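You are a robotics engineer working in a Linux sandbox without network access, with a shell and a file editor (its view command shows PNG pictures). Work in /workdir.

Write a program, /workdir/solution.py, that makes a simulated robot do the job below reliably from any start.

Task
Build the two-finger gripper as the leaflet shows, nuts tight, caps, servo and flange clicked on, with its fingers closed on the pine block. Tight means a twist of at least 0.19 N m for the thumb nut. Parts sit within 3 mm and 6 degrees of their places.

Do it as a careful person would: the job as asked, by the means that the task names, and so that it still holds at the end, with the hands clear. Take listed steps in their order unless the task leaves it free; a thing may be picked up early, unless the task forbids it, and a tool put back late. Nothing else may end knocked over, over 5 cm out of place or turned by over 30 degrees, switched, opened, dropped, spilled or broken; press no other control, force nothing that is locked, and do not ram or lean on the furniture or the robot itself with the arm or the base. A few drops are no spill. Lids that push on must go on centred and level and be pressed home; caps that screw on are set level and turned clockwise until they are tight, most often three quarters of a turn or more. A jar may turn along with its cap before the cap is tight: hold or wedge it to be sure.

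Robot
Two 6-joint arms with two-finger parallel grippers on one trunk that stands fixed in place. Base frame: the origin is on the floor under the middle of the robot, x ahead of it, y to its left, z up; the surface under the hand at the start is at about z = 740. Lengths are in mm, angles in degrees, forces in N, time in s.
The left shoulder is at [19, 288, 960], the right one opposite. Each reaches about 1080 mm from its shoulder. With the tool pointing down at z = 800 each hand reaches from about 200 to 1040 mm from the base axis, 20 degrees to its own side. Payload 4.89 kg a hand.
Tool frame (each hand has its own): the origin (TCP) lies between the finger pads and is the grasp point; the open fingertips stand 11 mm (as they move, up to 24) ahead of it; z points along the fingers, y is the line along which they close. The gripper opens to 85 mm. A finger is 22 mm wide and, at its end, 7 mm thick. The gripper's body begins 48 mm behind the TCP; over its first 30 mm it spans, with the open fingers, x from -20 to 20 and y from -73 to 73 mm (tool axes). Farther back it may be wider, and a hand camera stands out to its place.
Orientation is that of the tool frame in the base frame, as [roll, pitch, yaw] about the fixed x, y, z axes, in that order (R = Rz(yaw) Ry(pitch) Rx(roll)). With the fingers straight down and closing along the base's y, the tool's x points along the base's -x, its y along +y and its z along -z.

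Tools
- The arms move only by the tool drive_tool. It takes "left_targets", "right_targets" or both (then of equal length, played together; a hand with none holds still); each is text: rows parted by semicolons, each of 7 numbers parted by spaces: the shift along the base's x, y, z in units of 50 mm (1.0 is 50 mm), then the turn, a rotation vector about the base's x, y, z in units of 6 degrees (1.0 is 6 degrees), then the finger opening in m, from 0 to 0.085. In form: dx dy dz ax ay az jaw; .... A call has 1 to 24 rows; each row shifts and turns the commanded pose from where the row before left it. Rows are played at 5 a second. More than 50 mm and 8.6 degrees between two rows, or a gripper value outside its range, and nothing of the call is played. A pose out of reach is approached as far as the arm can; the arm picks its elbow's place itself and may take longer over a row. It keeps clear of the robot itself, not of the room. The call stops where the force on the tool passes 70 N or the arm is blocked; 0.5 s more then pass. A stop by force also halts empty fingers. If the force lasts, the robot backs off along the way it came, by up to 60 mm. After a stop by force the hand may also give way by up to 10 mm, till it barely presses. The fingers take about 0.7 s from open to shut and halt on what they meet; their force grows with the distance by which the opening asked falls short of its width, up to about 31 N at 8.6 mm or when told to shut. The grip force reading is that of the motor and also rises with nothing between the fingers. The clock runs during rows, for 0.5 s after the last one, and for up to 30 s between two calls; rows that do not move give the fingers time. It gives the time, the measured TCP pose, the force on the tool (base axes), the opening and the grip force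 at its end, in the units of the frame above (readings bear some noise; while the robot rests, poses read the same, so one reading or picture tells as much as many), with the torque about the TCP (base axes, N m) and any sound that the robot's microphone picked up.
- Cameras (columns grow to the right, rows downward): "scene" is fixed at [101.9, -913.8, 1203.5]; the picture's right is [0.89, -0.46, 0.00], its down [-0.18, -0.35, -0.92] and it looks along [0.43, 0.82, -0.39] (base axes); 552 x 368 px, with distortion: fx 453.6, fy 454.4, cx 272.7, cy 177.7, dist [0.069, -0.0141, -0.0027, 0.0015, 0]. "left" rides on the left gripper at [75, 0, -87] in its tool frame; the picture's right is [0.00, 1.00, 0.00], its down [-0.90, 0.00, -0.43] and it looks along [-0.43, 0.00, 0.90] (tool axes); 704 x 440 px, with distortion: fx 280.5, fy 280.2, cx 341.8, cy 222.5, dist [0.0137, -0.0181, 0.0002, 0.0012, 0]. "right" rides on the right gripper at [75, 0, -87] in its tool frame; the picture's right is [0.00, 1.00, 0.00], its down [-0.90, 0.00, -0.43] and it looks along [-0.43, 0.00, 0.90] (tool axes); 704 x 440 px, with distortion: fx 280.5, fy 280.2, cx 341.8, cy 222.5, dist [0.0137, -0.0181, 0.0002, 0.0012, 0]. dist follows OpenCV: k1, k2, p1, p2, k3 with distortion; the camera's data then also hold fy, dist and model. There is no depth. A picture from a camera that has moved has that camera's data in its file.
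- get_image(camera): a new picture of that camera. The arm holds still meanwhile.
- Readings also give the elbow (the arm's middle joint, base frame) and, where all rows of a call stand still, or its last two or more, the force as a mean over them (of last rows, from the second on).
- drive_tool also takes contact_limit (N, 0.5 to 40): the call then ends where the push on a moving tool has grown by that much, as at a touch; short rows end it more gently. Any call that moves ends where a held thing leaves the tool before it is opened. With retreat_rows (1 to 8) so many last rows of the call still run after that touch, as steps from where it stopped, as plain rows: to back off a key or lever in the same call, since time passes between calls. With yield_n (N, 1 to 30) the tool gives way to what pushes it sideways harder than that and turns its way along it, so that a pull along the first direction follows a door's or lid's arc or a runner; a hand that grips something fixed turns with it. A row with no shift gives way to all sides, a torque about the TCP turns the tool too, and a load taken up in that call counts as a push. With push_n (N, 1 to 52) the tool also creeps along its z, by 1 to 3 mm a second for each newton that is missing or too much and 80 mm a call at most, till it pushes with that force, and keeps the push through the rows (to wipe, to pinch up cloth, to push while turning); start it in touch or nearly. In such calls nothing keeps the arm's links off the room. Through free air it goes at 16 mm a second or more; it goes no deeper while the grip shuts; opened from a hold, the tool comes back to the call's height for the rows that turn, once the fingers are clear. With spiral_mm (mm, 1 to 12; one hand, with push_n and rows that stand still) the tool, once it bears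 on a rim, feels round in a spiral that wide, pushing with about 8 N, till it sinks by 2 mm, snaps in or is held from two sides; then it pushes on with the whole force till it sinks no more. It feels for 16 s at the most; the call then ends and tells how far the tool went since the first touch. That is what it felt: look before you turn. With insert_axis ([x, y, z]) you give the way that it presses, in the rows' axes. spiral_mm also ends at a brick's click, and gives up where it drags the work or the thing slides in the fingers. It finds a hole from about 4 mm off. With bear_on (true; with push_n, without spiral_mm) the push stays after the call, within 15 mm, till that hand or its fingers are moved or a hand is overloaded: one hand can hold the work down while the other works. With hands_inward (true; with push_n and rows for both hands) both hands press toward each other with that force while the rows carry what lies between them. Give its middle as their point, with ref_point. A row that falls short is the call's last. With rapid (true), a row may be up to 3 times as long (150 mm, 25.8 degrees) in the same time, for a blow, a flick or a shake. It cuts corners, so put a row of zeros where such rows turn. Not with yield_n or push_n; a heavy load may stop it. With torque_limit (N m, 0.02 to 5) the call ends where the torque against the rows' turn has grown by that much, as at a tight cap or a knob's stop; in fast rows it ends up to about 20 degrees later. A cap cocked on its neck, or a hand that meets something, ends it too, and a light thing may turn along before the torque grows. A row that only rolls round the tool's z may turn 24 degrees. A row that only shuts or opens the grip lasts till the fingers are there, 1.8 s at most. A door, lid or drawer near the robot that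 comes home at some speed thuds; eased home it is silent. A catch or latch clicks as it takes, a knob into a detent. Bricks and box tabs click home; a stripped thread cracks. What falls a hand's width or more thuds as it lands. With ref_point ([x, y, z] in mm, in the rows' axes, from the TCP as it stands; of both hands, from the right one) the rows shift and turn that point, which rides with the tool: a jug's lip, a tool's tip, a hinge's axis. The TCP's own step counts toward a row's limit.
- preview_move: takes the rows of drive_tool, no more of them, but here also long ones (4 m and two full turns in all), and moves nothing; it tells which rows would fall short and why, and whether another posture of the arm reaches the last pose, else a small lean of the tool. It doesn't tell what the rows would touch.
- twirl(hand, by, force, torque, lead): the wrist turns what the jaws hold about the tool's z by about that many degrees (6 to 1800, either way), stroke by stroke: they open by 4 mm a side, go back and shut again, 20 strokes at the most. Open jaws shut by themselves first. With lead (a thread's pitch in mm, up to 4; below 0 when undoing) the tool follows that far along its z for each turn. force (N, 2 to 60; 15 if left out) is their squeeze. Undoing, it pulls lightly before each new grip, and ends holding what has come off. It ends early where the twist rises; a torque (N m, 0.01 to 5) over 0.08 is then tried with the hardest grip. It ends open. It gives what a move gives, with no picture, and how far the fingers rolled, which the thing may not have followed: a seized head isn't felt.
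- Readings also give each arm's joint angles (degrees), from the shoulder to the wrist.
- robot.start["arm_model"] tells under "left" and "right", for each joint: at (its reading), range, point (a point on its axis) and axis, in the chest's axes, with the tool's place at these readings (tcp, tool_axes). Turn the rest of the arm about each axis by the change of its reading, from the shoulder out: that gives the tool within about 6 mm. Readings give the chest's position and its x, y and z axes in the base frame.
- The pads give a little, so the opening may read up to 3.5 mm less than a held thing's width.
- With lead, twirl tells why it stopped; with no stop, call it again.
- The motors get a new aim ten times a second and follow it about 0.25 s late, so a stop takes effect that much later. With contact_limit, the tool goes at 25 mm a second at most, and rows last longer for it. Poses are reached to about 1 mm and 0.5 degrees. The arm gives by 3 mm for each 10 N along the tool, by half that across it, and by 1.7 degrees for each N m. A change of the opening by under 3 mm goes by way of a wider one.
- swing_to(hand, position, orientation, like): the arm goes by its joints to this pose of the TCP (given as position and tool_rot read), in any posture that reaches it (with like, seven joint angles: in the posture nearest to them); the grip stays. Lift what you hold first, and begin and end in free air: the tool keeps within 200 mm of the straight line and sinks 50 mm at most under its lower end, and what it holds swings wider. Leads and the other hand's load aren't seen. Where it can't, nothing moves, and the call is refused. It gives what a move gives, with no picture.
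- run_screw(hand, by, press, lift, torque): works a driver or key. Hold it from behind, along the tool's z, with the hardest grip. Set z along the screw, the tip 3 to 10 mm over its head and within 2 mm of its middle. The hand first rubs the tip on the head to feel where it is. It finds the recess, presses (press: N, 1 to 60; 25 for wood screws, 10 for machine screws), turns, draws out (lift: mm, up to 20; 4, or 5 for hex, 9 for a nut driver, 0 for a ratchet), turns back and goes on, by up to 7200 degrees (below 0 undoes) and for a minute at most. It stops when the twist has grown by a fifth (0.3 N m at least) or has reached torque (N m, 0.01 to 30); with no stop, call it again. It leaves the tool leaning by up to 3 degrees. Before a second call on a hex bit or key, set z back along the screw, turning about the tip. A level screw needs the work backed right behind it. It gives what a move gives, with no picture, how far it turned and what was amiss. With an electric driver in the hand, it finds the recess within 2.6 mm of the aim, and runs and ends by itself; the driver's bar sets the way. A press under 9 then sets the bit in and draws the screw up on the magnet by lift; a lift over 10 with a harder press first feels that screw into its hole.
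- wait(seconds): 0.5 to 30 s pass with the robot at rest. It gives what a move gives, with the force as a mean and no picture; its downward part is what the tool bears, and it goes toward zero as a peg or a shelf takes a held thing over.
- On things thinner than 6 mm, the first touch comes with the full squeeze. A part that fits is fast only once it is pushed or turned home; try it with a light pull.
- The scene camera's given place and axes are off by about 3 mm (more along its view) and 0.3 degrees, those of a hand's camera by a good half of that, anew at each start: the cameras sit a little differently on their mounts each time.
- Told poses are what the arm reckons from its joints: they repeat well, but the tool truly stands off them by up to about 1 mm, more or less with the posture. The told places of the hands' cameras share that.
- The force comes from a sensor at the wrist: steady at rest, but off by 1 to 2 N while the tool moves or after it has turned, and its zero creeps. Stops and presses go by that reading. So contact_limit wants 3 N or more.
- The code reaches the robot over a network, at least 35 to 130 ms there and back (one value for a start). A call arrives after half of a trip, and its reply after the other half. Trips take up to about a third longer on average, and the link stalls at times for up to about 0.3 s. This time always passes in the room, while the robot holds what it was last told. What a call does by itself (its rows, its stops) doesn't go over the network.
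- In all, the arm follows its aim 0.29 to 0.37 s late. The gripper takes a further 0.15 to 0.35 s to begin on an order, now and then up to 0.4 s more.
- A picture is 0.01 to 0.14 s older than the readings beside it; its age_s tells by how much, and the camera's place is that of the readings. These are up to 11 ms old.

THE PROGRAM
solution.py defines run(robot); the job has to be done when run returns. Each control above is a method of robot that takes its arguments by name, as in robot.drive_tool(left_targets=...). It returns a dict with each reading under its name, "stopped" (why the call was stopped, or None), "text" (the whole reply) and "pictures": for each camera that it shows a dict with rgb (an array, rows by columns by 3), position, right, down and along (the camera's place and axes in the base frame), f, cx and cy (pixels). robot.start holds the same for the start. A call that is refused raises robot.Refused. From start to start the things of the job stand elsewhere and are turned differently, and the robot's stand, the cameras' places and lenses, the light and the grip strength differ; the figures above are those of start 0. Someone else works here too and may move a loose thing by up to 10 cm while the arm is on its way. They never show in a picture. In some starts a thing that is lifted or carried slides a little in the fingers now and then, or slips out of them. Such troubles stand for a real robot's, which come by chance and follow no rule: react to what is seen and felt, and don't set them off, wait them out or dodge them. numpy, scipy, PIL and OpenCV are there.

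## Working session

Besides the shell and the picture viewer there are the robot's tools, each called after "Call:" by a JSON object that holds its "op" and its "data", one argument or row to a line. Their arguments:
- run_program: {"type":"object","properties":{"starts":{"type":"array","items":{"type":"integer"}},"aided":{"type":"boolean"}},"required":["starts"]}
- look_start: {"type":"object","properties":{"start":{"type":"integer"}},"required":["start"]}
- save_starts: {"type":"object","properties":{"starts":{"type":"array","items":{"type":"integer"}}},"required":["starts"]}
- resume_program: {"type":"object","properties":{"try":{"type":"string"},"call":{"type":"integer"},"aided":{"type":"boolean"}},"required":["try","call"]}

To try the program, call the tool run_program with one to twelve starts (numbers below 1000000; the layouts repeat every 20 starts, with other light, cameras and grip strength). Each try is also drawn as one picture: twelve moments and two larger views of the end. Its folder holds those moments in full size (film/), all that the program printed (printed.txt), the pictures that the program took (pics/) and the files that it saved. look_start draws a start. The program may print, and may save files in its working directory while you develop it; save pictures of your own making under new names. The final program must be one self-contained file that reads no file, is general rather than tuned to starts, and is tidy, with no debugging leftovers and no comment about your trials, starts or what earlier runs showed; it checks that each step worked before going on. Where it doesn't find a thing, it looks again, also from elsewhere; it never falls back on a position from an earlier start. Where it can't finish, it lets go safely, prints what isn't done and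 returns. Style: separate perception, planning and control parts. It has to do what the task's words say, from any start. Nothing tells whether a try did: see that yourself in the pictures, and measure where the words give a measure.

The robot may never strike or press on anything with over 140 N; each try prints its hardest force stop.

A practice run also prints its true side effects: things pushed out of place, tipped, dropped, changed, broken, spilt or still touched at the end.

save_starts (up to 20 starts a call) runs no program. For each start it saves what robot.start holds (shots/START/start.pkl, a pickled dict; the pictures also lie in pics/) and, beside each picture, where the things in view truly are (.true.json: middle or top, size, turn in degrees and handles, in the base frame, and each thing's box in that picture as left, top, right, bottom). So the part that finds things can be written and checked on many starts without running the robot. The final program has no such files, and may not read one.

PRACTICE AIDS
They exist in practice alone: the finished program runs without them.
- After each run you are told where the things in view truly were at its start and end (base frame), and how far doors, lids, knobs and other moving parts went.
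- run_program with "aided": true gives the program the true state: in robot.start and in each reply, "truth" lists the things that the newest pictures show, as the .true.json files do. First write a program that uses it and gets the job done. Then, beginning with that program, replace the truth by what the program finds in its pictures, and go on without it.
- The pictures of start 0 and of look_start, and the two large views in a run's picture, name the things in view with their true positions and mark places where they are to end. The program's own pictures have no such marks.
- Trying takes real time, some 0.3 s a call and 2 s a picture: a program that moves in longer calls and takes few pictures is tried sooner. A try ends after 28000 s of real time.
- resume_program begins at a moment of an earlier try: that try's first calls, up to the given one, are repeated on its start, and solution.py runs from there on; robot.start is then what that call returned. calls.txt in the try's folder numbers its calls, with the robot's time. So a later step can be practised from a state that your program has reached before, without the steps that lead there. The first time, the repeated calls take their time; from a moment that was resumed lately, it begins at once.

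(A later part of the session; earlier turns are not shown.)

```bash
cd /workdir && cat src/f_close.py src/g_plan.py src/g_ways.py src/g_xgrasp.py
```

```text
# ======================================================================================
# Perception: the camera's mount, the bed and the held part from close by
# ======================================================================================

def calibrate(views, bed, beside):
    """The change of the camera's pose on its mount, and the bed's pose, that make all views agree."""
    def placed(x):
        return twist(x[:3], x[3:6]), bed @ pose(x[6], x[7], 0, x[8])

    def layout(x):
        change, T = placed(x)
        cameras = [inverse(view.place @ change) for view in views]
        return [(view, BED, camera @ T, [(model, camera @ P) for model, P in beside])
                for view, camera in zip(views, cameras)]

    x, support = fit_edges(layout, [3] * 3 + [0.4] * 3 + [6, 6, 2], (10, 7, 4, 3, 2, 1.5))
    return placed(x) + (support,)


def fit_bed(view, scene, held=()):
    """The bed's pose as this picture has it, which takes up the arm's errors at this posture."""
    hiding = scene.standing()[2:] + list(held)
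    hiding = [(model, T) for model, T in hiding if np.linalg.norm(T[:2, 3] - scene.bed[:2, 3]) < 330]
    below = pose(*view.hand[:2, 3], scene.level + PLATE)
    return fit_pose([view], BED, scene.bed, (1, 1, 0.5, 0.08, 0.08, 0.25), (5, 3, 2, 1.5), hiding, below)


def fit_mounted(view, scene, bed, name, held=()):
    """A mounted part's pose in the bed's frame, and the share of its edges met."""
    thing = scene.mounted[name]
    hiding = [(other.kind.model, bed @ other.pose) for other in scene.mounted.values() if other is not thing]
    swings = thing.kind in (RED_GEAR, BLUE_GEAR, LINK, PINION)
    spread = (0.1, 0.1, 0, 0, 0, 2) if swings else (1, 1, 0, 0, 0, 0.5 if thing.kind.period else 0)
    T, support = fit_pose([view], thing.kind.model, bed @ thing.pose, spread, (6, 4, 2, 1.5),
                          hiding + [(BED, bed)] + list(held))
    return inverse(bed) @ T, support


def fit_held(view, kind, held):
    """A held part's pose in the hand's frame, and the share of its edges met."""
    pinch = view.hand @ pose(z=4 - tip_reach(view.opening))
    spin = 0 if not kind.period else 3 if kind is PINION else 0.4
    T, support = fit_pose([view], kind.model, view.hand @ held, (1, 0.3, 0.3, 0.2, 0.7, spin), (5, 3, 2, 1.5),
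                          about=pinch)
    return inverse(view.hand) @ T, support
# ======================================================================================
# Planning: the leaflet's steps
# ======================================================================================

class Step:
    """One part to mount.

    seat(mounted) is its pose on the bed, which may follow the parts named in rests_on; lead_in is
    how far above its seat it can first touch; finish is "drop", "click" or "screw".
    """

    def __init__(self, name, kind, seat, lead_in, finish="drop", rests_on=()):
        self.name, self.kind, self.seat = name, kind, seat
        self.lead_in, self.finish, self.rests_on = lead_in, finish, rests_on


def pinion_seat(mounted):
    """The pinion turned so that a gap of it faces the blue gear's nearest tooth."""
    toward = math.degrees(math.atan2(PINION_PIN[1] - GEAR_PIN[1], PINION_PIN[0] - GEAR_PIN[0]))
    past = wrap(BLUE_TOOTH + yaw_of(mounted["blue gear link"].pose) - toward, GEAR_PITCH)
    return pose(*PINION_PIN, PLATE, toward + 180 + PINION_PITCH / 2 - past * PINION_PITCH / GEAR_PITCH)


def finger_seat(colour, side):
    def seat(mounted):
        a, b = (carry(mounted[f"{colour} {link} link"].pose, (LINK_LENGTH, 0, 0)) for link in ("gear", "plain"))
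        yaw = math.degrees(math.atan2(b[1] - a[1], b[0] - a[0]) - math.atan2(-side * 12, 37))
        return pose(*(a + b)[:2] / 2, LINK_TOP, yaw) @ pose(-18.5, side * 6)
    return seat


def leaflet_steps():
    def fixed(*where):
        return lambda mounted: pose(*where)

    def turned_as(name, x, y, sense=1):
        return lambda mounted: pose(x, y, PLATE, sense * yaw_of(mounted[name].pose))

    def on_finger(name, x, y):
        return lambda mounted: mounted[name].pose @ pose(x, y, FINGER_TOP - LINK_TOP)

    sides = (("red", -1), ("blue", 1))
    steps = [Step("red gear link", RED_GEAR, fixed(GEAR_PIN[0], -GEAR_PIN[1], PLATE, -OPEN_ANGLE), 10),
             Step("blue gear link", BLUE_GEAR, turned_as("red gear link", *GEAR_PIN, -1), 10,
                  rests_on=["red gear link"])]
    steps += [Step(f"{colour} plain link", LINK, turned_as(f"{colour} gear link", LINK_PIN[0], side * LINK_PIN[1]), 10)
              for colour, side in sides]
    steps += [Step("drive pinion", PINION, pinion_seat, 10, rests_on=["blue gear link"]),
              Step("gear cover", COVER, fixed(0, 0, SHOULDER), 16.4)]
    steps += [Step(f"{which} thumb nut", NUT, fixed(x, 0, COVER_TOP), 8.4, "screw")
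              for which, x in zip(("rear", "front"), STUDS)]
    steps += [Step("flange", FLANGE, fixed(FLANGE_PINS[0], 0, PLATE), 14.3, "click"),
              Step("servo", SERVO, fixed(*PINION_PIN, COVER_TOP), 6.8, "click")]
    steps += [Step(f"{colour} finger", kind, finger_seat(colour, side), 18.5,
                   rests_on=[f"{colour} gear link", f"{colour} plain link"])
              for (colour, side), kind in zip(sides, (RED_FINGER, BLUE_FINGER))]
    steps += [Step(f"{which} {colour} cap", CAP, on_finger(f"{colour} finger", x, -side * y), 8.5, "click",
                   [f"{colour} finger"]) for colour, side in sides for which, x, y in (("rear", 0, 0), ("front", 37, 12))]
    steps += [Step(f"{colour} pad", PAD, on_finger(f"{colour} finger", BLADE[0], -side * BLADE[1]), 22,
                   rests_on=[f"{colour} finger"]) for colour, side in sides]
    return steps + [Step("pine block", BLOCK, fixed(POCKET, 0, 10), 16.7)]
# ======================================================================================
# Planning: reach, room and ways
# ======================================================================================

PATH_SPACING = 12.0


def raised(T, height):
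    return pose(z=height) @ T


class Reach:
    """Where one arm can hold its hand."""

    WRIST_TURN, NEAREST, FARTHEST = 166.0, 277.0, 885.0
    WRIST_HEIGHT, WRIST_OFFSET, WRIST_LENGTH = 242.0, 133.8, 100.0

    def __init__(self, base):
        self.base, self.side = np.array(base[:2], float), math.copysign(1, base[1])

    def heading(self, xy):
        """The yaw of an upright hand at which the last joint stands in the middle of its range."""
        dx, dy = np.subtract(xy[:2], self.base)
        aside = math.asin(min(1.0, self.WRIST_OFFSET / math.hypot(dx, dy)))
        return math.degrees(math.atan2(dy, dx) + self.side * aside)

    def wrist(self, H):
        """The wrist's middle, the axis of the arm's bending joints and the axis of the last joint but one."""
        middle = H[:3, 3] + self.WRIST_HEIGHT * H[:3, 2]
        across = pose(yaw=self.heading(middle))[:3, 1]
        outward = np.cross(across, H[:3, 2])
        return middle, across, outward / np.linalg.norm(outward)

    def wrist_turn(self, H):
        outward = self.wrist(H)[2]
        return -math.degrees(math.atan2(outward @ H[:3, 1], outward @ H[:3, 0]))

    def wrist_clear(self, H, points, level):
        """Whether the wrist's joints keep off the table and these points."""
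        middle, across, outward = self.wrist(H)
        back = middle - self.WRIST_LENGTH * outward
        joints = (middle, back, back + self.side * self.WRIST_OFFSET * across)
        return all(p[2] > level + 85 and np.linalg.norm(points - p, axis=1).min() > 80 for p in joints)

    def radius(self, H):
        return float(np.linalg.norm(H[:2, 3] + self.WRIST_HEIGHT * H[:2, 2] - self.base))

    def lowest(self, H):
        """How low the hand can go here before the arm meets the robot's body."""
        inside = self.NEAREST - self.radius(H)
        return 790 + 2 * inside if inside > 0 else -math.inf

    def allows(self, H):
        return self.radius(H) < self.FARTHEST and H[2, 3] > self.lowest(H) and abs(self.wrist_turn(H)) < self.WRIST_TURN

    def stretch(self, H):
        """A cost for reaching far out or into the other arm's half."""
        return max(0, self.radius(H) - 560) / 25 + max(0, -self.side * H[1, 3] - 150) / 10


def nearby(points, xy, distance=190.0):
    return points[np.linalg.norm(points[:, :2] - xy[:2], axis=1) < distance]


def box_gaps(H, boxes, points):
    """For each point and box of the hand: the gap sideways, and the point's height over the box's underside."""
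    q = carry(inverse(H), points)
    q = q[q[:, 2] > boxes[:, 4].min() - 15][:, None]
    dx = np.maximum(boxes[:, 0] - q[..., 0], q[..., 0] - boxes[:, 1]).clip(0)
    dy = np.maximum(boxes[:, 2] - q[..., 1], q[..., 1] - boxes[:, 3]).clip(0)
    return np.hypot(dx, dy), q[..., 2] - boxes[:, 4]


def room(H, boxes, points):
    """The least gap sideways that the hand keeps as it comes along its fingers to a pose."""
    gap, over = box_gaps(H, boxes, points)
    return float(gap[over > -0.7].min(initial=50))


def crowding(gap):
    return 0.5 * max(0.0, 6 - gap) ** 2 + (60 if gap < 1 else 0) + (200 if gap <= 0 else 0)


def box_corners(boxes):
    return np.stack([boxes[:, list(corner)] for corner in itertools.product((0, 1), (2, 3), (4, 5))], 1)


def lowest_corner(H, boxes):
    reach_down = np.minimum(boxes[:, ::2] * H[2, :3], boxes[:, 1::2] * H[2, :3])
    return float(H[2, 3] + reach_down.sum(1).min())


def clear_height(H, boxes, points, margin=12.0):
    """The lowest height of the TCP here at which the hand is well clear of the points."""
    level = pose(*H[:2, 3], 0, yaw_of(H))
    corners = carry(inverse(raised(level, H[2, 3])) @ H, box_corners(boxes))
    upright = np.stack([corners.min(1), corners.max(1)], 2).reshape(-1, 6)
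    gap, over = box_gaps(level, upright, nearby(points, H[:2, 3], np.abs(upright[:, :4]).max() + 40))
    return margin + float(over[gap < margin].max(initial=0))


def backed_off(H, boxes, points):
    """The nearest pose back along the fingers at which the hand is above the points round it."""
    for distance in range(20, 160, 10):
        back = H @ pose(z=distance)
        if clear_height(back, boxes, points, 6) < back[2, 3]:
            break
    return back


def with_load(boxes, kind, held):
    corners = carry(held, kind.model.corners)
    return np.vstack([boxes, np.column_stack([corners.min(0), corners.max(0)]).ravel()])


def path_over(scene, reach, points, line, start, goal, boxes, cruise):
    """Poses along a line on the table, each as low as the things round it allow, and what the path costs."""
    guesses = [reach.heading(reach.wrist(H)[0]) + reach.wrist_turn(H) for H in (start, goal)]
    yaws = [guess + wrap(yaw_of(H) - guess) for guess, H in zip(guesses, (start, goal))]
    leans = [turn_of(pose(yaw=-yaw) @ H) for yaw, H in zip(yaws, (start, goal))]
    run = np.append(0, np.cumsum(np.linalg.norm(np.diff(line, axis=0), axis=1) + 1e-3))
    turn = abs(yaws[1] - yaws[0]) + np.linalg.norm(leans[1] - leans[0])
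    shares = np.linspace(0, 1, 2 + int(max(run[-1] / PATH_SPACING, turn / 4)))
    path = [pose(np.interp(s * run[-1], run, line[:, 0]), np.interp(s * run[-1], run, line[:, 1]), 0,
                 yaws[0] + s * (yaws[1] - yaws[0])) @ twist(turn=leans[0] + s * (leans[1] - leans[0])) for s in shares]
    on_table = np.array([scene.level - lowest_corner(H, boxes) for H in path])
    heights = on_table + np.clip(0.8 * run[-1] * np.minimum(shares, 1 - shares), 12, cruise)
    heights = np.maximum(heights, [max(clear_height(H, boxes, points), reach.lowest(H)) for H in path])
    cost = (2 + np.clip(heights - on_table - cruise, 0, None) / 12).sum()
    cost += 50 * sum(scene.table_margin(H[:2, 3]) < 40 or reach.radius(H) > reach.FARTHEST for H in path[1:-1])
    apart = np.abs(np.arange(len(path))[:, None] - np.arange(len(path)))
    heights = (heights - PATH_SPACING * np.clip(apart - 2, 0, None)).max(1)
    for end, H in ((0, start), (-1, goal)):
        heights = np.maximum(heights, H[2, 3] - 1.5 * PATH_SPACING * apart[end])
    return cost, [raised(H, height) for H, height in zip(path, heights)]


def way(scene, reach, start, goal, boxes, cruise):
    """Poses from above the start to above the goal, clear of all things and cruise mm over the table."""
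    a, b = start[:2, 3], goal[:2, 3]
    aside = np.array([a[1] - b[1], b[0] - a[0]]) / max(np.linalg.norm(b - a), 1)
    lines = [np.array([a, b])]
    if np.linalg.norm(b - a) > 120:
        lines += [np.array([a, a + share * (b - a) + offset * aside, b])
                  for share in (0.3, 0.6, 0.95) for offset in (-130, -65, 65, 130)]
    points, options = scene.obstacles(), []
    for line in lines:
        options.append(path_over(scene, reach, points, line, start, goal, boxes, cruise))
        if options[0][0] < 2.3 * len(options[0][1]):
            break
    return min(options, key=lambda option: option[0])[1]
# ======================================================================================
# Planning: grasps
# ======================================================================================

RELEASE, STEEPEST = 6.0, 60.0


class Grasp:
    """A way to hold a part: pinch is the frame between the fingertips, in the part's frame.

    Grasps of one family differ only by a turn of a round part, so they mount it equally well.
    """

    def __init__(self, pinch, width, cost, family=None, roll=0.0):
        self.pinch, self.width, self.cost, self.family = pinch, width, cost, family
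        self.hand = pinch @ twist(turn=(roll, 0, 0)) @ pose(z=tip_reach(width - 1))

    def boxes(self, gap):
        return hand_boxes(self.width - 1, min(self.width + 2 * gap, WIDE_OPEN))

    def held(self, hand, T):
        """The pose in the hand of a part that stood at T, once the jaws have centred it."""
        seen = inverse(hand) @ T @ self.pinch
        pitch = math.degrees(math.atan2(seen[0, 2], seen[2, 2]))
        return twist((seen[0, 3], 0, seen[2, 3]), (0, pitch, 0)) @ inverse(self.pinch)


def mounting_grasps(kind):
    for x, y, yaw, width, tips, cost in kind.grasps:
        if yaw is None:
            yield from (Grasp(pose(x, y, tips, turn), width, cost, tips) for turn in range(0, 360, 15))
        else:
            yield from (Grasp(pose(x, y, tips, yaw + turn), width, cost + turn / 60, (x, tips, yaw + turn))
                        for turn in (0, 180))


def pinch_frames(thing):
    """For each pair of faces that jaws can close on: a frame between them with z as near to up as can be."""
    up = thing.pose[2, :3]
    for x, y, z, yaw, width in thing.kind.pinches:
        if yaw == THROUGH:
            axes = [np.array([0, 0, sign]) for sign in (1.0, -1.0)]
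        elif yaw is None:
            level = math.degrees(math.atan2(up[1], up[0]))
            axes = [pose(yaw=level + turn)[:3, 1] for turn in range(0, 360, 30)]
        else:
            axes = [pose(yaw=yaw + turn)[:3, 1] for turn in (0, 180)]
        for axis in axes:
            if abs(axis @ up) < 0.65:
                frame = twist((x, y, z))
                forward = np.cross(axis, up) / np.linalg.norm(np.cross(axis, up))
                frame[:3, :3] = np.column_stack([forward, axis, np.cross(forward, axis)])
                yield frame, width, 6.0 * (yaw is None and width < 9) + 10 * abs(axis @ up)


def shifting_grasps(thing):
    """Upright and leaning grasps of a part as it lies, where the part itself isn't in the hand's way."""
    own = thing.kind.model.points[::2]
    for frame, width, cost in pinch_frames(thing):
        leans = [(pitch, 0) for pitch in (0, 12, -12, 22, -22, 35, 48, STEEPEST)] + [(0, 12), (0, -12)]
        for (pitch, roll), depth in itertools.product(leans, (7, 3, 0)):
            grasp = Grasp(frame @ twist(turn=(0, pitch, 0)) @ pose(z=-depth), width,
                          cost + abs(pitch) / 8 + abs(roll) / 2 + (7 - depth) / 2, roll=roll)
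            if room(grasp.pinch @ pose(z=tip_reach(width)), hand_boxes(width + 4, width + 4), own) > 0:
                yield grasp


def set_down_pose(kind, held, width):
    """The pose over the table's plane, as upright as the hand allows, in which a held part can be let go."""
    hand = inverse(held)
    axis = np.cross(hand[:3, 2], (0, 0, 1))
    axis = axis / max(np.linalg.norm(axis), 1e-9)
    boxes = hand_boxes(width - 1, min(width + 2 * RELEASE, WIDE_OPEN))
    for tilt in range(0, 181, 6):
        T = twist(turn=tilt * axis) @ twist(-kind.model.middle)
        T = raised(T, -carry(T, kind.model.corners)[:, 2].min())
        drop = 1 - lowest_corner(T @ hand, boxes)
        if tilt_of(T @ hand) < STEEPEST + 1 and drop < 7:
            break
    return raised(T, max(drop, 0)), tilt / 2 + max(drop, 0)


def best_spin(reach, step, seat, held, width, points):
    """The turn of a part on its seat that suits the hand best, with its cost."""
    boxes = hand_boxes(width - 1, width + RELEASE)
    options = [(math.inf, 0.0)]
    for spin in np.arange(0, 360, step.kind.period or 15):
        H = seat @ pose(yaw=spin) @ inverse(held)
        if reach.allows(H):
            strain = abs(reach.wrist_turn(H)) / (10 if step.finish == "screw" else 80)
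            options.append((crowding(room(H, boxes, points)) + strain, spin))
    return min(options)


class Pick:
    """A way to take a thing; unless it is direct, the thing is then set down to be gripped anew."""

    def __init__(self, cost, side, thing, grasp, gap, direct):
        self.cost, self.side, self.thing, self.grasp, self.gap, self.direct = cost, side, thing, grasp, gap, direct

    @property
    def hand(self):
        return self.thing.pose @ self.grasp.hand


class PickPlanner:
    """Weighs the ways to take a part for one step; reaches holds each hand's reach under its side."""

    DETOUR_COST = 25.0

    def __init__(self, scene, reaches, step):
        self.scene, self.reaches = scene, reaches
        self.grasps = list(mounting_grasps(step.kind))
        seat = scene.bed @ step.seat(scene.mounted)
        points = nearby(scene.obstacles(loose=False), seat[:2, 3], 260)
        self.mounting, known = {}, {}
        for (side, reach), grasp in itertools.product(reaches.items(), self.grasps):
            key = side, grasp.family
            if key not in known:
                known[key] = best_spin(reach, step, seat, inverse(grasp.hand), grasp.width, points)[0]
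            self.mounting[side, grasp] = known[key]
        self.detour = self.DETOUR_COST + min(cost + grasp.cost for (_, grasp), cost in self.mounting.items())

    def _picks(self, thing, grasps, direct, hands):
        """The picks with these grasps; hands holds the pose of each hand that may be used."""
        points = nearby(self.scene.obstacles(without=thing), thing.middle, 330)
        for grasp in grasps:
            H = thing.pose @ grasp.hand
            sides = [side for side in hands if self.reaches[side].allows(H)]
            if tilt_of(H) > 15:
                sides = [side for side in sides if self.reaches[side].wrist_clear(H, points, self.scene.level)]
            gaps = [(gap, cost) for gap, cost in ((6, 0), (3, 3)) if lowest_corner(H, grasp.boxes(gap)) > self.scene.level + 0.7]
            if not sides or not gaps:
                continue
            tight, gap = min((crowding(room(H, grasp.boxes(gap), points)) + cost, gap) for gap, cost in gaps)
            if not direct:
                tight += self.detour + set_down_pose(thing.kind, inverse(grasp.hand), grasp.width)[1]
            for side in sides:
                reach = self.reaches[side]
                turn = abs(reach.wrist_turn(H) - reach.wrist_turn(hands[side]))
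                far = np.linalg.norm(H[:2, 3] - hands[side][:2, 3])
                cost = grasp.cost + tight + reach.stretch(H) + turn / 60 + far / 200
                yield Pick(cost + (self.mounting[side, grasp] if direct else 0), side, thing, grasp, gap, direct)

    def best(self, things, hands):
        picks = [pick for thing in things if self.scene.stands_on_table(thing)
                 for pick in self._picks(thing, self.grasps, True, hands)]
        if min((pick.cost for pick in picks), default=math.inf) > self.detour + 8:
            picks += [pick for thing in things for pick in self._picks(thing, shifting_grasps(thing), False, hands)]
        return min((pick for pick in picks if pick.cost < math.inf), key=lambda pick: pick.cost, default=None)

    def resting_place(self, side, hand, load):
        """A pose on the free table where this hand can leave its load so that it can be taken well."""
        scene, reach, model = self.scene, self.reaches[side], load.kind.model
        points = scene.obstacles()
        resting = set_down_pose(load.kind, load.held, load.width)[0]
        boxes = hand_boxes(load.width - 1, min(load.width + 2 * RELEASE, WIDE_OPEN))
        spots = []
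        for xy in itertools.product(range(360, 760, 30), range(-540, 541, 30)):
            free = np.linalg.norm(points[::3, :2] - xy, axis=1).min() - model.radius
            if scene.table_margin(xy) > model.radius + 50 and reach.allows(pose(*xy, scene.level, reach.heading(xy))):
                spots.append((np.linalg.norm(hand[:2, 3] - xy) + 12 * max(0, 50 - free), xy))
        options = []
        for rank, (far, xy) in enumerate(sorted(spots)[:40]):
            if rank > 2 and min((cost for cost, _ in options), default=math.inf) < self.detour + 10:
                break
            for yaw in range(0, 360, 30):
                T = pose(*xy, scene.level, yaw) @ resting
                H = T @ inverse(load.held)
                if reach.allows(H) and reach.wrist_clear(H, points, scene.level):
                    standing = Thing(load.kind, pose(*xy, scene.level, yaw) @ pose(*-model.middle[:2]))
                    then = min((pick.cost for pick in self._picks(standing, self.grasps[::1 + 3 * (len(self.grasps) > 20)], True,
                                                                  {other: H for other in self.reaches})), default=500)
                    turn = abs(reach.wrist_turn(H) - reach.wrist_turn(hand))
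                    tight = crowding(room(H, boxes, nearby(points, H[:2, 3], 330)) - 6)
                    options.append((far / 30 + turn / 60 + tight + min(then, 500), T))
        return min(options, key=lambda option: option[0], default=(0, None))[1]
```

```bash
cd /workdir && cat src/h_arm.py src/i_build.py src/z_dev.py
```

```text
# ======================================================================================
# Control: one arm
# ======================================================================================

class Trouble(Exception):
    """Something didn't work as planned."""


class Link:
    """The robot and its newest readings."""

    def __init__(self, robot):
        self.robot, self.readings = robot, robot.start

    def call(self, name, **arguments):
        try:
            reply = getattr(self.robot, name)(**arguments)
        except self.robot.Refused as refusal:
            raise Trouble(f"{name} was refused: {refusal}") from refusal
        if "left_position" in reply:
            self.readings = reply
        return reply


def camera_axes(picture):
    u, _, vt = np.linalg.svd(np.column_stack([picture["right"], picture["down"], picture["along"]]))
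    return u @ vt


class Arm:
    """Moves one hand. aim is the commanded pose; offset takes the arm's readings to the scene's frame."""

    def __init__(self, link, side):
        self.link, self.side = link, side
        start = link.readings
        self.reach = Reach(np.add(start["chest position"], start["arm_model"][side]["point"][0]))
        self.offset = np.zeros(3)
        self.aim, self.jaw = self.pose, min(self.opening, WIDE_OPEN)
        picture = start["pictures"][side]
        self.mount = twist(camera_axes(picture).T @ (picture["position"] - self.pose[:3, 3]))
        self.tint = None

    @property
    def pose(self):
        T = twist(self.link.readings[self.side + "_position"] + self.offset)
        T[:3, :3] = Rotation.from_euler("xyz", self.link.readings[self.side + "_tool_rot"], degrees=True).as_matrix()
        return T @ TOOL_TO_HAND

    @property
    def opening(self):
        return float(self.link.readings[self.side + "_opening"])

    @property
    def force(self):
        return np.array(self.link.readings[self.side + "_ft_force"], float)

    def look(self):
        picture = self.link.call("get_image", camera=self.side)["pictures"][self.side]
        wrist = twist(self.pose[:3, 3])
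        wrist[:3, :3] = camera_axes(picture)
        return View(picture, wrist @ self.mount, self.pose, self.opening)

    def play(self, poses, **options):
        """Plays one row for each pose; tells whether the hand got to the last one."""
        for first in range(0, len(poses), 24):
            chain = [self.aim] + poses[first:first + 24]
            rows = [[*(b[:3, 3] - a[:3, 3]) / 50, *turn_of(b @ inverse(a)) / 6, self.jaw / 1000]
                    for a, b in zip(chain, chain[1:])]
            text = "; ".join(" ".join(f"{value:.5f}" for value in row) for row in rows)
            reply = self.link.call("drive_tool", **{self.side + "_targets": text}, **options)
            self.aim = chain[-1]
            if "push_n" in options:
                self.aim = self.pose
            elif reply["stopped"] or self._fell_short():
                self.aim = self._got_to(chain) if "contact_limit" in options else self.pose
                return False
        return True

    def _fell_short(self):
        lag = self.aim @ inverse(self.pose)
        far = np.linalg.norm(self.aim[:3, 3] - self.pose[:3, 3]) > 4 + 0.4 * np.linalg.norm(self.force)
        return far or np.linalg.norm(turn_of(lag)) > 3

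    def _got_to(self, chain):
        """The commanded pose after a touch: on the rows' line, as far along as the hand got."""
        line = [T for a, b in zip(chain, chain[1:]) for T in self._steps(a, b, 0.2, 0.2)]
        here = self.pose[:3, 3]
        nearest = min([chain[0]] + line, key=lambda T: np.linalg.norm(T[:3, 3] - here))
        return nearest if np.linalg.norm(nearest[:3, 3] - here) < 3 else self.pose

    @staticmethod
    def _steps(start, goal, step, turn_step=8.0):
        shift, turn = goal[:3, 3] - start[:3, 3], turn_of(goal @ inverse(start))
        count = max(1, math.ceil(max(np.linalg.norm(shift) / step, np.linalg.norm(turn) / turn_step)))
        poses = [twist(turn=turn * k / count) @ start for k in range(1, count + 1)]
        for k, T in enumerate(poses, 1):
            T[:3, 3] = start[:3, 3] + shift * k / count
        return poses

    def go(self, *goals, step=45.0, **options):
        """Moves in straight lines through the goals, with a rest at each corner."""
        poses = []
        for goal in goals:
            poses += poses[-1:] + self._steps(poses[-1] if poses else self.aim, goal, step)
        return self.play(poses, **options)

    def follow(self, path, goal):
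        """Goes up to a path, along it and down to the goal."""
        across = [path[0]]
        for T, after in zip(path[1:], path[2:]):
            if len(self._steps(across[-1], after, 48, 8.4)) > 1:
                across += self._steps(across[-1], T, 48, 8.4)
        across += self._steps(across[-1], path[-1], 48, 8.4)
        return self.play(self._steps(self.aim, path[0], 45) + across + path[-1:] + self._steps(path[-1], goal, 40))

    def lower(self, distance, limit=5.0, step=5.0):
        """Goes straight down; tells whether it got there without a touch."""
        return self.go(raised(self.aim, -distance), step=step, contact_limit=limit)

    def lift(self, distance, step=20.0):
        return self.go(raised(self.aim, distance), step=step)

    def settle(self, goal, tolerance=0.3, tries=6):
        """Corrects the commanded pose till the measured one lies on the goal, seen from above."""
        for attempt in range(tries):
            shift, turn = goal[:3, 3] - self.pose[:3, 3], turn_of(goal @ inverse(self.pose))
            if np.linalg.norm(shift[:2]) < tolerance and np.abs(turn).max() < tolerance:
                break
            gain = 0.6 if attempt else 0.8
            aim = twist(turn=gain * turn) @ self.aim
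            aim[:3, 3] = self.aim[:3, 3] + gain * shift * (1, 1, 0)
            self.go(aim)

    def set_jaw(self, opening):
        self.jaw = min(max(opening, 0.0), WIDE_OPEN)
        self.play([self.aim])

    def grip(self, width):
        """Shuts the jaws with their full force; tells whether they hold something that wide."""
        self.jaw = max(0.0, width - 12)
        self.play([self.aim] * 3)
        return self.holds(width)

    def holds(self, width):
        return width - 4.5 < self.opening < width + 2
# ======================================================================================
# Control: the job
# ======================================================================================

class Builder:
    TABLE_GUESS = 740.0
    SURVEY_SPOTS = ((675, 170), (410, 170), (410, 520), (675, 520))
    SURVEY_HEIGHT = 320.0

    def __init__(self, robot):
        self.link = Link(robot)
        self.arms = {side: Arm(self.link, side) for side in ("left", "right")}
        self.arm = self.arms["right"]
        self.scene = None
        self.load = None

    # ---------------------------------------------------------------- getting about

    def boxes(self, arm):
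        boxes = hand_boxes(min(arm.jaw, arm.opening, WIDE_OPEN), min(max(arm.jaw, arm.opening), WIDE_OPEN))
        return with_load(boxes, self.load.kind, self.load.held) if self.load and arm is self.arm else boxes

    def travel(self, goal, arm=None, stay_clear=False):
        """Takes a hand over all things to the goal; with stay_clear it stops short where they are near."""
        arm = arm or self.arm
        path = way(self.scene, arm.reach, arm.aim, goal, self.boxes(arm))
        if stay_clear:
            clear = max(clear_height(goal, self.boxes(arm), self.scene.obstacles(), 10), arm.reach.lowest(goal))
            goal = raised(goal, max(0.0, clear - goal[2, 3]))
        if not arm.follow(path, goal):
            raise Trouble(f"the {arm.side} hand didn't get where it was sent")

    def park(self, arm):
        spot = arm.reach.base + (400, arm.reach.side * 200)
        goal = pose(*spot, self.scene.level + 300, arm.reach.heading(spot))
        if np.linalg.norm(goal[:3, 3] - arm.aim[:3, 3]) > 20:
            self.travel(goal, arm)

    def use(self, side):
        for arm in self.arms.values():
            if arm.side != side:
                self.park(arm)
        self.arm = self.arms[side]
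        return self.arm

    def look(self):
        view = self.arm.look()
        view.sort_paints(self.arm.tint)
        return view

    # ---------------------------------------------------------------- getting to know the table

    def prepare(self):
        """Looks over the table, gauges each hand and its camera at the bed, and finds the parts."""
        views = {}
        height = self.TABLE_GUESS + self.SURVEY_HEIGHT
        for arm in self.arms.values():
            arm.jaw = WIDE_OPEN
            arm.lift(height - arm.aim[2, 3], 45)
            views[arm] = []
            for x, y in self.SURVEY_SPOTS:
                arm.go(pose(x, arm.reach.side * y, height))
                views[arm].append(arm.look())
            arm.tint = np.median([view.table_tint() for view in views[arm]], 0)
            for view in views[arm]:
                view.sort_paints(arm.tint)
        self.scene = Scene(sum(views.values(), []), self.TABLE_GUESS)
        beds = {}
        for arm in self.arms.values():
            self.use(arm.side)
            change, beds[arm] = self.gauge(arm)
            arm.mount = arm.mount @ change
            for view in views[arm]:
                view.place = view.place @ change
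        bed = beds[self.arm]
        for arm in self.arms.values():
            arm.offset = carry(bed, (20, 0, 0)) - carry(beds[arm], (20, 0, 0))
            arm.aim = twist(arm.offset) @ arm.aim
            for view in views[arm]:
                view.place, view.hand = twist(arm.offset) @ view.place, twist(arm.offset) @ view.hand
        self.scene = Scene(sum(views.values(), []), bed[2, 3])
        self.scene.bed = bed

    def gauge(self, arm):
        """Touches the bed's plate for its height, then looks at it from four sides."""
        scene = self.scene
        spot = scene.bed @ pose(-45, -22, PLATE + tip_reach(0))
        spot = min((spot, spot @ pose(yaw=180)), key=lambda H: abs(arm.reach.wrist_turn(H)))
        arm.jaw = 0.0
        self.travel(raised(spot, 45))
        if arm.lower(65, 4):
            raise Trouble("the bed wasn't felt where it was seen")
        arm.lift(3)
        arm.lower(8, 3.5, 1)
        bed = raised(scene.bed, arm.pose[2, 3] - spot[2, 3])
        arm.lift(45)
        arm.jaw = WIDE_OPEN
        views = []
        for turn, x in ((-125, 50), (-40, -30), (45, 60), (130, -20)):
            at = carry(bed, (x, 0, 85))
            self.travel(pose(*at, arm.reach.heading(at) + turn), stay_clear=True)
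            views.append(arm.look())
        change, bed, support = calibrate(views, bed, scene.standing()[2:])
        if support < 0.4:
            raise Trouble(f"the {arm.side} camera couldn't be gauged on the bed")
        return change, bed

    def search(self, kind, around=None):
        """Looks for a part from above: round the place where it was, then all over the table."""
        scene = self.scene
        spots = [(x, side * y) for side in (self.arm.reach.side, -self.arm.reach.side) for x, y in self.SURVEY_SPOTS]
        if around is not None:
            spots.insert(0, (min(max(around[0] + 20, 400), 780), around[1]))
        for x, y in spots:
            goal = pose(x, y, scene.level + self.SURVEY_HEIGHT - 40)
            if not (self.arm.reach.allows(goal) and y * self.arm.reach.side > -150):
                self.use("left" if y > 0 else "right")
            self.arm.jaw = WIDE_OPEN
            self.travel(goal, stay_clear=True)
            scene.update([self.look()])
            if scene.all_of(kind):
                return
        raise Trouble(f"no {kind.name} was found")

    # ---------------------------------------------------------------- taking a part

    def plan_pick(self, step, things, sides):
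        reaches = {side: self.arms[side].reach for side in sides}
        return best_pick(self.scene, reaches, step, things, (self.arm.side, self.arm.aim))

    def approach(self, step):
        """Brings an open hand over a part of the step's kind, seen just now; gives the pick."""
        scene, lost_at = self.scene, None
        for _ in range(5):
            if not scene.all_of(step.kind):
                self.search(step.kind, lost_at)
            pick = self.plan_pick(step, scene.all_of(step.kind), self.arms)
            if pick is None:
                raise Trouble(f"no hand reaches the {step.kind.name}")
            arm, lost_at = self.use(pick.side), pick.thing.middle
            arm.jaw = WIDE_OPEN
            self.travel(raised(pick.hand, 55), stay_clear=True)
            scene.update([self.look()], lost_at)
            if pick.thing in scene.loose:
                closer = self.plan_pick(step, [pick.thing], [pick.side])
                if closer is not None:
                    return closer
        raise Trouble(f"the {step.kind.name} wasn't seen from close by")

    def fetch(self, step):
        pick = self.approach(step)
        arm, grasp, thing = self.arm, pick.grasp, pick.thing
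        arm.jaw = min(grasp.width + 2 * pick.gap, WIDE_OPEN)
        above = step.kind.model.high[2] - grasp.pinch[2, 3] + 8
        self.scene.loose.remove(thing)
        self.travel(raised(pick.hand, max(above, 30)))
        arm.settle(pick.hand, 0.6, 3)
        arm.lower(arm.pose[2, 3] - pick.hand[2, 3])
        if arm.pose[2, 3] > pick.hand[2, 3] + 2.5 or not arm.grip(grasp.width):
            arm.set_jaw(grasp.width + 2 * pick.gap)
            arm.lift(max(above, 30))
            self.scene.loose.append(thing)
            raise Trouble(f"the {step.kind.name} wasn't gripped")
        self.load = Load(step.kind, grasp.width, grasp.held(arm.pose, thing.pose))
        arm.lift(20, 10)
        self.load.held = fit_held(self.look(), step.kind, self.load.held)[0]

    # ---------------------------------------------------------------- mounting it

    def line_up(self, step, spin):
        """Looks at the held part and the bed; gives the bed's pose and the hand's pose that seats the part."""
        arm, scene, load = self.arm, self.scene, self.load
        if not arm.holds(load.width):
            raise Trouble(f"the {step.kind.name} slipped from the hand")
        view = self.look()
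        load.held = fit_held(view, load.kind, load.held)[0]
        held = [(load.kind.model, view.hand @ load.held)]
        bed = fit_bed(view, scene, held)[0]
        for name in step.rests_on:
            scene.mounted[name].pose = fit_mounted(view, scene, bed, name, held)[0]
        return bed, bed @ step.seat(scene.mounted) @ pose(yaw=spin) @ inverse(load.held)

    def mount(self, step):
        arm, scene, load = self.arm, self.scene, self.load
        seat = scene.bed @ step.seat(scene.mounted)
        spin = best_spin(arm.reach, step, seat, load.held, load.width, nearby(scene.obstacles(), seat[:2, 3], 260))[1]
        goal = seat @ pose(yaw=spin) @ inverse(load.held)
        self.travel(raised(goal, step.lead_in + 22))
        arm.lower(14)
        bed, goal = self.line_up(step, spin)
        arm.go(raised(goal, step.lead_in + 5))
        arm.settle(goal)
        arm.lower(arm.pose[2, 3] - goal[2, 3] - step.lead_in - 2)
        arm.settle(goal, 0.4)
        arm.lower(step.lead_in + 6, 7, 2)
        gap = arm.pose[2, 3] - goal[2, 3]
        if step.finish == "screw":
            self.link.call("twirl", hand=arm.side, by=1800, force=15, torque=0.26, lead=2)
            arm.aim, arm.jaw = arm.pose, arm.opening
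        elif step.finish == "click":
            arm.lower(gap + 12, 30, 1)
        elif gap > 1.5:
            arm.lower(gap + 5, 15, 1)
            if arm.pose[2, 3] - goal[2, 3] > 1.5:
                raise Trouble(f"the {step.name} doesn't go home")
        scene.mounted[step.name] = Thing(step.kind, step.seat(scene.mounted) @ pose(yaw=spin))
        arm.set_jaw(load.width + 6)
        self.load = None
        arm.lift(step.kind.model.high[2] + 15)
        arm.jaw = WIDE_OPEN
        self.travel(raised(goal, 55), stay_clear=True)
        view = self.look()
        scene.mounted[step.name].pose = fit_mounted(view, scene, fit_bed(view, scene)[0], step.name)[0]

    def build(self, steps):
        for step in steps:
            self.fetch(step)
            self.mount(step)


class Load:
    """A part in the jaws; held is its pose in the hand's frame."""

    def __init__(self, kind, width, held):
        self.kind, self.width, self.held = kind, width, held


def run(robot):
    builder = Builder(robot)
    try:
        builder.prepare()
        builder.build(leaflet_steps())
    except Trouble as trouble:
        print(f"Not done: {trouble}.")
# ---- development tail (not part of the final program)
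import pickle, time, traceback, base64, zlib, sys
np.set_printoptions(precision=2, suppress=True, linewidth=220)
class Dev:
    f = None; views = []; calls = CALL0; step = ''; b = None; t0 = time.time()
def dlog(*a):
    if Dev.f is None: Dev.f = open('trace.txt', 'w')
    print(*a, file=Dev.f, flush=True)
def six(T): return np.append(T[:3, 3], turn_of(T))
def dump_state(b):
    s = b.scene
    return dict(arm=b.arm.side, load=b.load and {**b.load.__dict__, 'kind': b.load.kind.name},
                arms={k: {x: y for x, y in a.__dict__.items() if x not in ('link', 'reach')} for k, a in b.arms.items()},
                extra={k: v for k, v in b.__dict__.items() if k not in ('link', 'arms', 'arm', 'scene', 'load')},
                scene=s and {**s.__dict__, 'loose': [{**t.__dict__, 'kind': t.kind.name} for t in s.loose],
                             'mounted': {n: {**t.__dict__, 'kind': t.kind.name} for n, t in s.mounted.items()}})
def _obj(cls, d):
    o = cls.__new__(cls); o.__dict__.update(d)
    if 'kind' in d: o.kind = {k.name: k for k in KINDS}[d['kind']]
    return o
def load_scene(d):
    s = _obj(Scene, d); s.loose = [_obj(Thing, t) for t in s.loose]; s.mounted = {n: _obj(Thing, t) for n, t in s.mounted.items()}
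    return s
class Tap:
    def __init__(s, robot): s.robot = robot; s.start = robot.start; s.Refused = robot.Refused
    def __getattr__(s, name):
        def call(**k):
            r = getattr(s.robot, name)(**k); Dev.calls += 1
            if name == 'get_image':
                Dev.pic = r['pictures'][k['camera']]; return r
            h = k.get('hand') or ('left' if 'left_targets' in k else 'right' if 'right_targets' in k else Dev.b.arm.side)
            o = {a: b for a, b in k.items() if 'targets' not in a and a != 'hand'}; cmd = ''
            if h + '_targets' in k:
                rows = np.array([x.split() for x in k[h + '_targets'].split(';')], float)
                cmd = f"n{len(rows)} d{rows[:, :3].sum(0) * 50} w{rows[:, 3:6].sum(0) * 6} j{rows[-1, 6] * 1000:.1f}"
            if h + '_position' not in r:
                dlog('  ', Dev.calls, name, r.get('text')); return r
            known = [x for x in r if x.startswith(('left_', 'right_', 'chest')) or x in ('text', 'time_s', 'stopped', 'pictures', 'truth')]
            more = {x: r[x] for x in r if x not in known}
            txt = [l for l in r['text'].split('\n') if not l.startswith(('left_', 'right_', 'chest', 'time_s')) and 'joints allow' not in l]
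            T = twist(r[h + '_position']); T[:3, :3] = Rotation.from_euler('xyz', r[h + '_tool_rot'], degrees=True).as_matrix(); T = T @ TOOL_TO_HAND
            dlog('  ', Dev.calls, f"t{r['time_s']}", h[0], name if name != 'drive_tool' else '', cmd, o or '', '->', T[:3, 3], f"y{yaw_of(T):.1f}", 'F', r[h + '_ft_force'],
                 'M', r[h + '_moment'], 'o', r[h + '_opening'], r[h + '_gripper_force'], 'STOP' if r['stopped'] else '', ' | '.join(txt).replace('the commanded pose now lies on the row\'s line, as far along as the tool got', ''))
            return r
        return call
def wrap_fn(owner, name, show):
    g = owner[name] if isinstance(owner, dict) else getattr(owner, name)
    def h(*a, **k):
        r = g(*a, **k); show(r, *a, **k); return r
    if isinstance(owner, dict): owner[name] = h
    else: setattr(owner, name, h)
def _look(v, arm):
    p = {k: Dev.pic[k] for k in ('f', 'fy', 'cx', 'cy', 'dist')}
    p.update(png=cv2.imencode('.png', v.rgb)[1].tobytes(), place=v.place, hand=v.hand, opening=v.opening, side=arm.side, step=Dev.step, call=Dev.calls, state=dump_state(Dev.b),
             caller=[sys._getframe(k).f_code.co_name for k in (2, 3)])
    with open('views.pkl', 'ab') as f: pickle.dump(p, f)
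    dlog('  ', Dev.calls, 'LOOK', len(Dev.views), p['caller']); Dev.views.append(0)
def hook():
    G = globals()
    wrap_fn(Arm, 'look', _look)
    wrap_fn(G, 'calibrate', lambda r, *a: dlog('CAL', six(r[0]), six(r[1]), f'{r[2]:.2f}'))
    wrap_fn(G, 'fit_bed', lambda r, v, s, *a: dlog(' bed', six(inverse(pose(*v.hand[:2, 3], s.level)) @ r[0] @ inverse(s.bed) @ pose(*v.hand[:2, 3], s.level)), f'{r[1]:.2f}'))
    wrap_fn(G, 'fit_mounted', lambda r, v, s, b, n, *a, **k: dlog(' mounted', n, r[0][:3, 3], f'{yaw_of(r[0]):.2f}', 'was', s.mounted[n].pose[:3, 3], f'{yaw_of(s.mounted[n].pose):.2f}', f'{r[1]:.2f}'))
    wrap_fn(G, 'fit_held', lambda r, v, k, h, *a, **kw: dlog(' held', six(pose(z=tip_reach(v.opening) - 4) @ r[0] @ inverse(h) @ pose(z=4 - tip_reach(v.opening))), f'{r[1]:.2f}'))
    wrap_fn(G, 'best_pick', lambda r, *a, **k: r and dlog(' pick', r.side, r.thing.middle, f'yaw {yaw_of(r.hand):.0f} cost {r.cost:.1f} gap {r.gap} pinch', r.grasp.pinch[:3, 3], f'{yaw_of(r.grasp.pinch):.0f}'))
    wrap_fn(Arm, 'settle', lambda r, arm, goal, *a, **k: dlog(' settled', (goal - arm.pose)[:3, 3], turn_of(goal @ inverse(arm.pose))))
    wrap_fn(Builder, 'line_up', lambda r, b, *a, **k: dlog(' goal', r[1][:3, 3] - b.arm.offset, f'{yaw_of(r[1]):.2f} tilt {tilt_of(r[1]):.2f}'))
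    init = Trouble.__init__
    def tinit(self, *a): dlog('TROUBLE', Dev.calls, *a); print('trouble', Dev.calls, *a); init(self, *a)
    Trouble.__init__ = tinit
    build = Builder.build
    def stepwise(self, steps):
        for step in steps:
            if step.name in self.scene.mounted: continue
            Dev.step = step.name
            with open('states.pkl', 'ab') as f: pickle.dump((step.name, Dev.calls, dump_state(self)), f)
            if step.name == STOP_AT: raise SystemExit
            dlog('STEP', step.name, 'call', Dev.calls, f'real {time.time() - Dev.t0:.0f} cpu {time.process_time():.0f}')
            build(self, [step])
        Dev.step = 'end'
        with open('states.pkl', 'ab') as f: pickle.dump(('end', Dev.calls, dump_state(self)), f)
        dlog('STEP end call', Dev.calls)
    Builder.build = stepwise
    binit = Builder.__init__
    def newinit(self, robot):
        Dev.b = self
        if not STATE: return binit(self, robot)
        d = pickle.loads(zlib.decompress(base64.b64decode(STATE)))
        self.link = Link(robot); self.arms = {}
        for k, a in d['arms'].items():
            self.arms[k] = _obj(Arm, a); self.arms[k].link = self.link; self.arms[k].reach = Reach((60, 420 if k == 'left' else -420))
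        self.arm = self.arms[d['arm']]; self.scene = load_scene(d['scene']); self.load = d['load'] and _obj(Load, d['load']); self.__dict__.update(d['extra'])
        Builder.prepare = lambda self: None
    Builder.__init__ = newinit
plain_run = run
def run(robot):
    hook()
    try: (EXPERIMENT or plain_run)(Tap(robot))
    except SystemExit: pass
    except Exception:
        dlog(traceback.format_exc()); print(traceback.format_exc()[-900:])
    print('calls', Dev.calls, 'step', Dev.step, f'real {time.time() - Dev.t0:.0f}')
EXPERIMENT = None
```

```bash
cd /workdir && cat make.py dev.py t11.py tr.sh exp1.py; nproc; ls runs
```

```text
"""make.py [final] | [stop=NAME] [from=RUN:STEP] [exp=FILE]"""
import sys,glob,pickle,base64,zlib
A=dict(a.split('=',1) if '=' in a else (a,1) for a in sys.argv[1:])
parts=[open(f).read().strip('\n') for f in sorted(glob.glob('/workdir/src/[a-y]_*.py'))]
s=parts[0]+'\n\n\n'+'\n\n\n'.join(parts[1:])+'\n'
if 'final' not in A:
    state,call='',0
    if 'from' in A:
        run,step=A['from'].split(':'); f=open(f'/workdir/runs/{run}/states.pkl','rb')
        while True:
            n,call,d=pickle.load(f)
            if n==step: break
        state=base64.b64encode(zlib.compress(pickle.dumps(d))).decode(); print('resume',run,'call',call)
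    s+=f'\n\nSTATE={state!r}\nCALL0={call}\nSTOP_AT={A.get("stop")!r}\n'+open('/workdir/src/z_dev.py').read()
    if 'exp' in A: s+=open(A['exp']).read()
open('/workdir/solution.py','w').write(s); compile(s,'s','exec'); print(len(s.split('\n')),'lines')
import sys,pickle,glob,time,json
for f in sorted(glob.glob('/workdir/src/[a-y]_*.py')): exec(compile(open(f).read(),f,'exec'))
from devlib import loadlog,sheet
from PIL import Image
np.set_printoptions(precision=2,suppress=True,linewidth=200)
def oldview(p):
    H=np.eye(4); H[:3,:3]=p['R']; H[:3,3]=p['tcp']; H=H@TOOL_TO_HAND
    T=np.eye(4); u,_,vt=np.linalg.svd(np.column_stack([p['right'],p['down'],p['along']])); T[:3,:3]=u@vt; T[:3,3]=p['position']
    v=View(p,T,H,p['opening']); v.side=p['hand']; v.tag=p['tag']; return v
def survey(s):
    V=[oldview(p) for p in loadlog(f'{"007" if s<10 else "008"}_start{s}')]
    for h in ('left','right'):
        t=np.median([v.table_tint() for v in V if v.side==h],0)
        for v in V:
            if v.side==h: v.sort_paints(t)
    return V
def overlay(v,items,size=500,full=False,gamma=.7):
    ms=[EdgeMatch(v,m,inverse(v.place)@T,2,[(a,inverse(v.place)@b) for a,b in o]) for m,T,o in items]
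    uv=np.vstack([m.uv for m in ms])
    if len(uv)==0: return np.zeros((size,size,3),np.uint8)
    c=(uv.max(0)+uv.min(0))/2; r=np.ptp(uv,axis=0).max()/2+10; dim=np.array([size,size]); s=size/2/r
    if full: c=np.array([352,220.]); s=size/704; dim=np.array([size,int(440*s)])
    im=cv2.warpAffine(v.rgb,np.array([[s,0,dim[0]/2-s*c[0]],[0,s,dim[1]/2-s*c[1]]]),tuple(int(d) for d in dim),flags=cv2.INTER_CUBIC)
    im=(255*(im/255.)**gamma).astype(np.uint8)
    for m in ms:
        for p,o,st in zip(m.uv,m.offset,m.strength):
            q=(p-c)*s+dim/2; cv2.circle(im,(int(q[0]*8),int(q[1]*8)),6,(0,255,255) if abs(o)<.7 and st>.3 else (255,0,255),-1,cv2.LINE_AA,3)
    return im
KIND={k.name:k for k in KINDS}
def _obj(cls,d):
    o=cls.__new__(cls); o.__dict__.update(d)
    if 'kind' in d: o.kind=KIND[d['kind']]
    return o
def cached(s):
    S=_obj(Scene,pickle.load(open(f'/workdir/tmp/scene{s}.pkl','rb'))); S.loose=[Thing(KIND[n],T) for n,T in S.loose]; return S
def load_scene(d):
    s=_obj(Scene,d); s.loose=[_obj(Thing,t) for t in s.loose]; s.mounted={n:_obj(Thing,t) for n,t in s.mounted.items()}
    return s
def runviews(run,want=None):
    f=open(f'/workdir/runs/{run}/views.pkl','rb'); out=[]
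    while True:
        try: p=pickle.load(f)
        except EOFError: return out
        if want and not want(p): out.append(None); continue
        p['rgb']=cv2.imdecode(np.frombuffer(p['png'],np.uint8),1)
        v=View(p,p['place'],p['hand'],p['opening']); v.meta=p; st=p['state']
        t=st['arms'][p['side']]['tint']
        if t is not None: v.sort_paints(t)
        v.scene=st['scene'] and load_scene(st['scene']); v.load=st['load']
        out.append(v)
def six(T): return np.append(T[:3,3],turn_of(T))
from dev import *
class Load:
    def __init__(s,k,w,h): s.kind,s.width,s.held=k,w,h
R={'left':Reach((60,420)),'right':Reach((60,-420))}
PARK={'left':pose(460,620,1040,44),'right':pose(460,-620,1040,-44)}
for s in map(int,sys.argv[2:]):
  S=cached(s); now=dict(PARK); t0=time.time()
  for step in leaflet_steps():
    t=time.time()
    for k in range(3):
        P=PickPlanner(S,R,step); p=P.best(S.all_of(step.kind),now)
        if p is None or p.direct: break
        S.loose.remove(p.thing); T=P.resting_place(p.side,p.hand,Load(step.kind,p.grasp.width,p.grasp.held(p.hand,p.thing.pose)))
        print(s,step.name,'relay',p.side,round(p.cost),p.thing.middle[:2],'pinch',p.grasp.pinch[:3,3],'w',p.grasp.width,'tilt',round(tilt_of(p.hand)),'->',T[:3,3],round(tilt_of(T)),f'{time.time()-t:.1f}s')
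        S.loose.append(Thing(step.kind,pose(*T[:2,3],740,yaw_of(T))))
    if p is None:
        print(s,step.name,'NONE',[(t.middle,yaw_of(t.pose)) for t in S.all_of(step.kind)]); S.mounted[step.name]=Thing(step.kind,step.seat(S.mounted)); continue
    seat=S.bed@step.seat(S.mounted); held=inverse(p.grasp.hand)
    S.loose.remove(p.thing)
    c,spin=best_spin(R[p.side],step,seat,held,p.grasp.width,nearby(S.obstacles(),seat[:2,3],260))
    goal=seat@pose(yaw=spin)@inverse(held)
    if sys.argv[1]=='v':
        path=way(S,R[p.side],raised(p.hand,20),raised(goal,30),with_load(p.grasp.boxes(0),step.kind,held),12)
        print(np.array([(H@held)[2,3]-740 for H in path[::2]]).round().astype(int))
    if sys.argv[1]=='v' or p.cost>26 or k: print(s,f'{step.name:18s}{p.side:6s} cost {p.cost:.1f} place {c:.1f} gap {p.gap} pinch',p.grasp.pinch[:3,3],round(yaw_of(p.grasp.pinch)),'at',p.thing.middle[:2],f'turn {R[p.side].wrist_turn(p.hand):.0f}->{R[p.side].wrist_turn(goal):.0f} {time.time()-t:.1f}s')
    S.mounted[step.name]=Thing(step.kind,step.seat(S.mounted)@pose(yaw=spin)); now={**PARK,p.side:goal}
#!/bin/bash
# tr.sh RUN [FROM [TO]] : compact trace
f=runs/$1/trace.txt
if [ -n "$3" ]; then sed -n "/STEP $2/,/STEP $3/p" $f; elif [ -n "$2" ]; then sed -n "/STEP $2/,\$p" $f; else cat $f; fi | sed -e 's/ w\[0\. 0\. 0\.\]//; s/stopped in row \([0-9]*\) ([a-z]* hand): the force on the tool changed by as much as was asked; */r\1 /; s/ M \[[^]]*\]//; s/contact_limit/cl/; s/  */ /g' | cut -c1-${W:-200}

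def EXPERIMENT(robot):
    b = Builder(robot); Dev.calls = 213
    arm = b.arms['left']; arm.aim = arm.pose
    for k in range(4):
        r = robot.twirl(hand='left', by=1800, force=15, torque=0.26, lead=1.25); b.link.readings = r
        print({x: r[x] for x in r if not x.startswith(('left_', 'right_', 'chest')) and x != 'text'}, r['left_position'])
        if len([x for x in r if 'stop' in x or 'why' in x]) > 1 or r['stopped']: break
        if r.get('strokes', 9) < 5: break
    print(r['text'][-700:])
    arm.aim = arm.pose; arm.jaw = arm.opening
    turn = arm.reach.wrist_turn(arm.pose)
    arm.go(arm.aim @ pose(yaw=120 - turn))
    arm.grip(25.7)
    y0 = yaw_of(arm.pose)
    m0 = b.link.readings['left_moment'][2]
    for k in range(24):
        arm.go(arm.aim @ pose(yaw=-(2 if k < 10 else 8)))
        r = b.link.readings
        print(round(wrap(y0 - yaw_of(arm.pose)), 1), round(r['left_moment'][2] - m0, 2), r.get('heard', ''), end=' | ')
    arm.set_jaw(35); arm.lift(40); arm.look()
2
002_start1
003_start0
004_start0
005_start0
006_start0
007_start0
007_start1
007_start2
007_start3
007_start4
007_start5
007_start6
007_start7
007_start8
007_start9
008_start10
008_start11
008_start12
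008_start13
008_start14
008_start15
008_start16
008_start17
008_start18
008_start19
009_start0
010_start0
011_start0
012_start1
012_start2
012_start3
012_start4
013_start2
```

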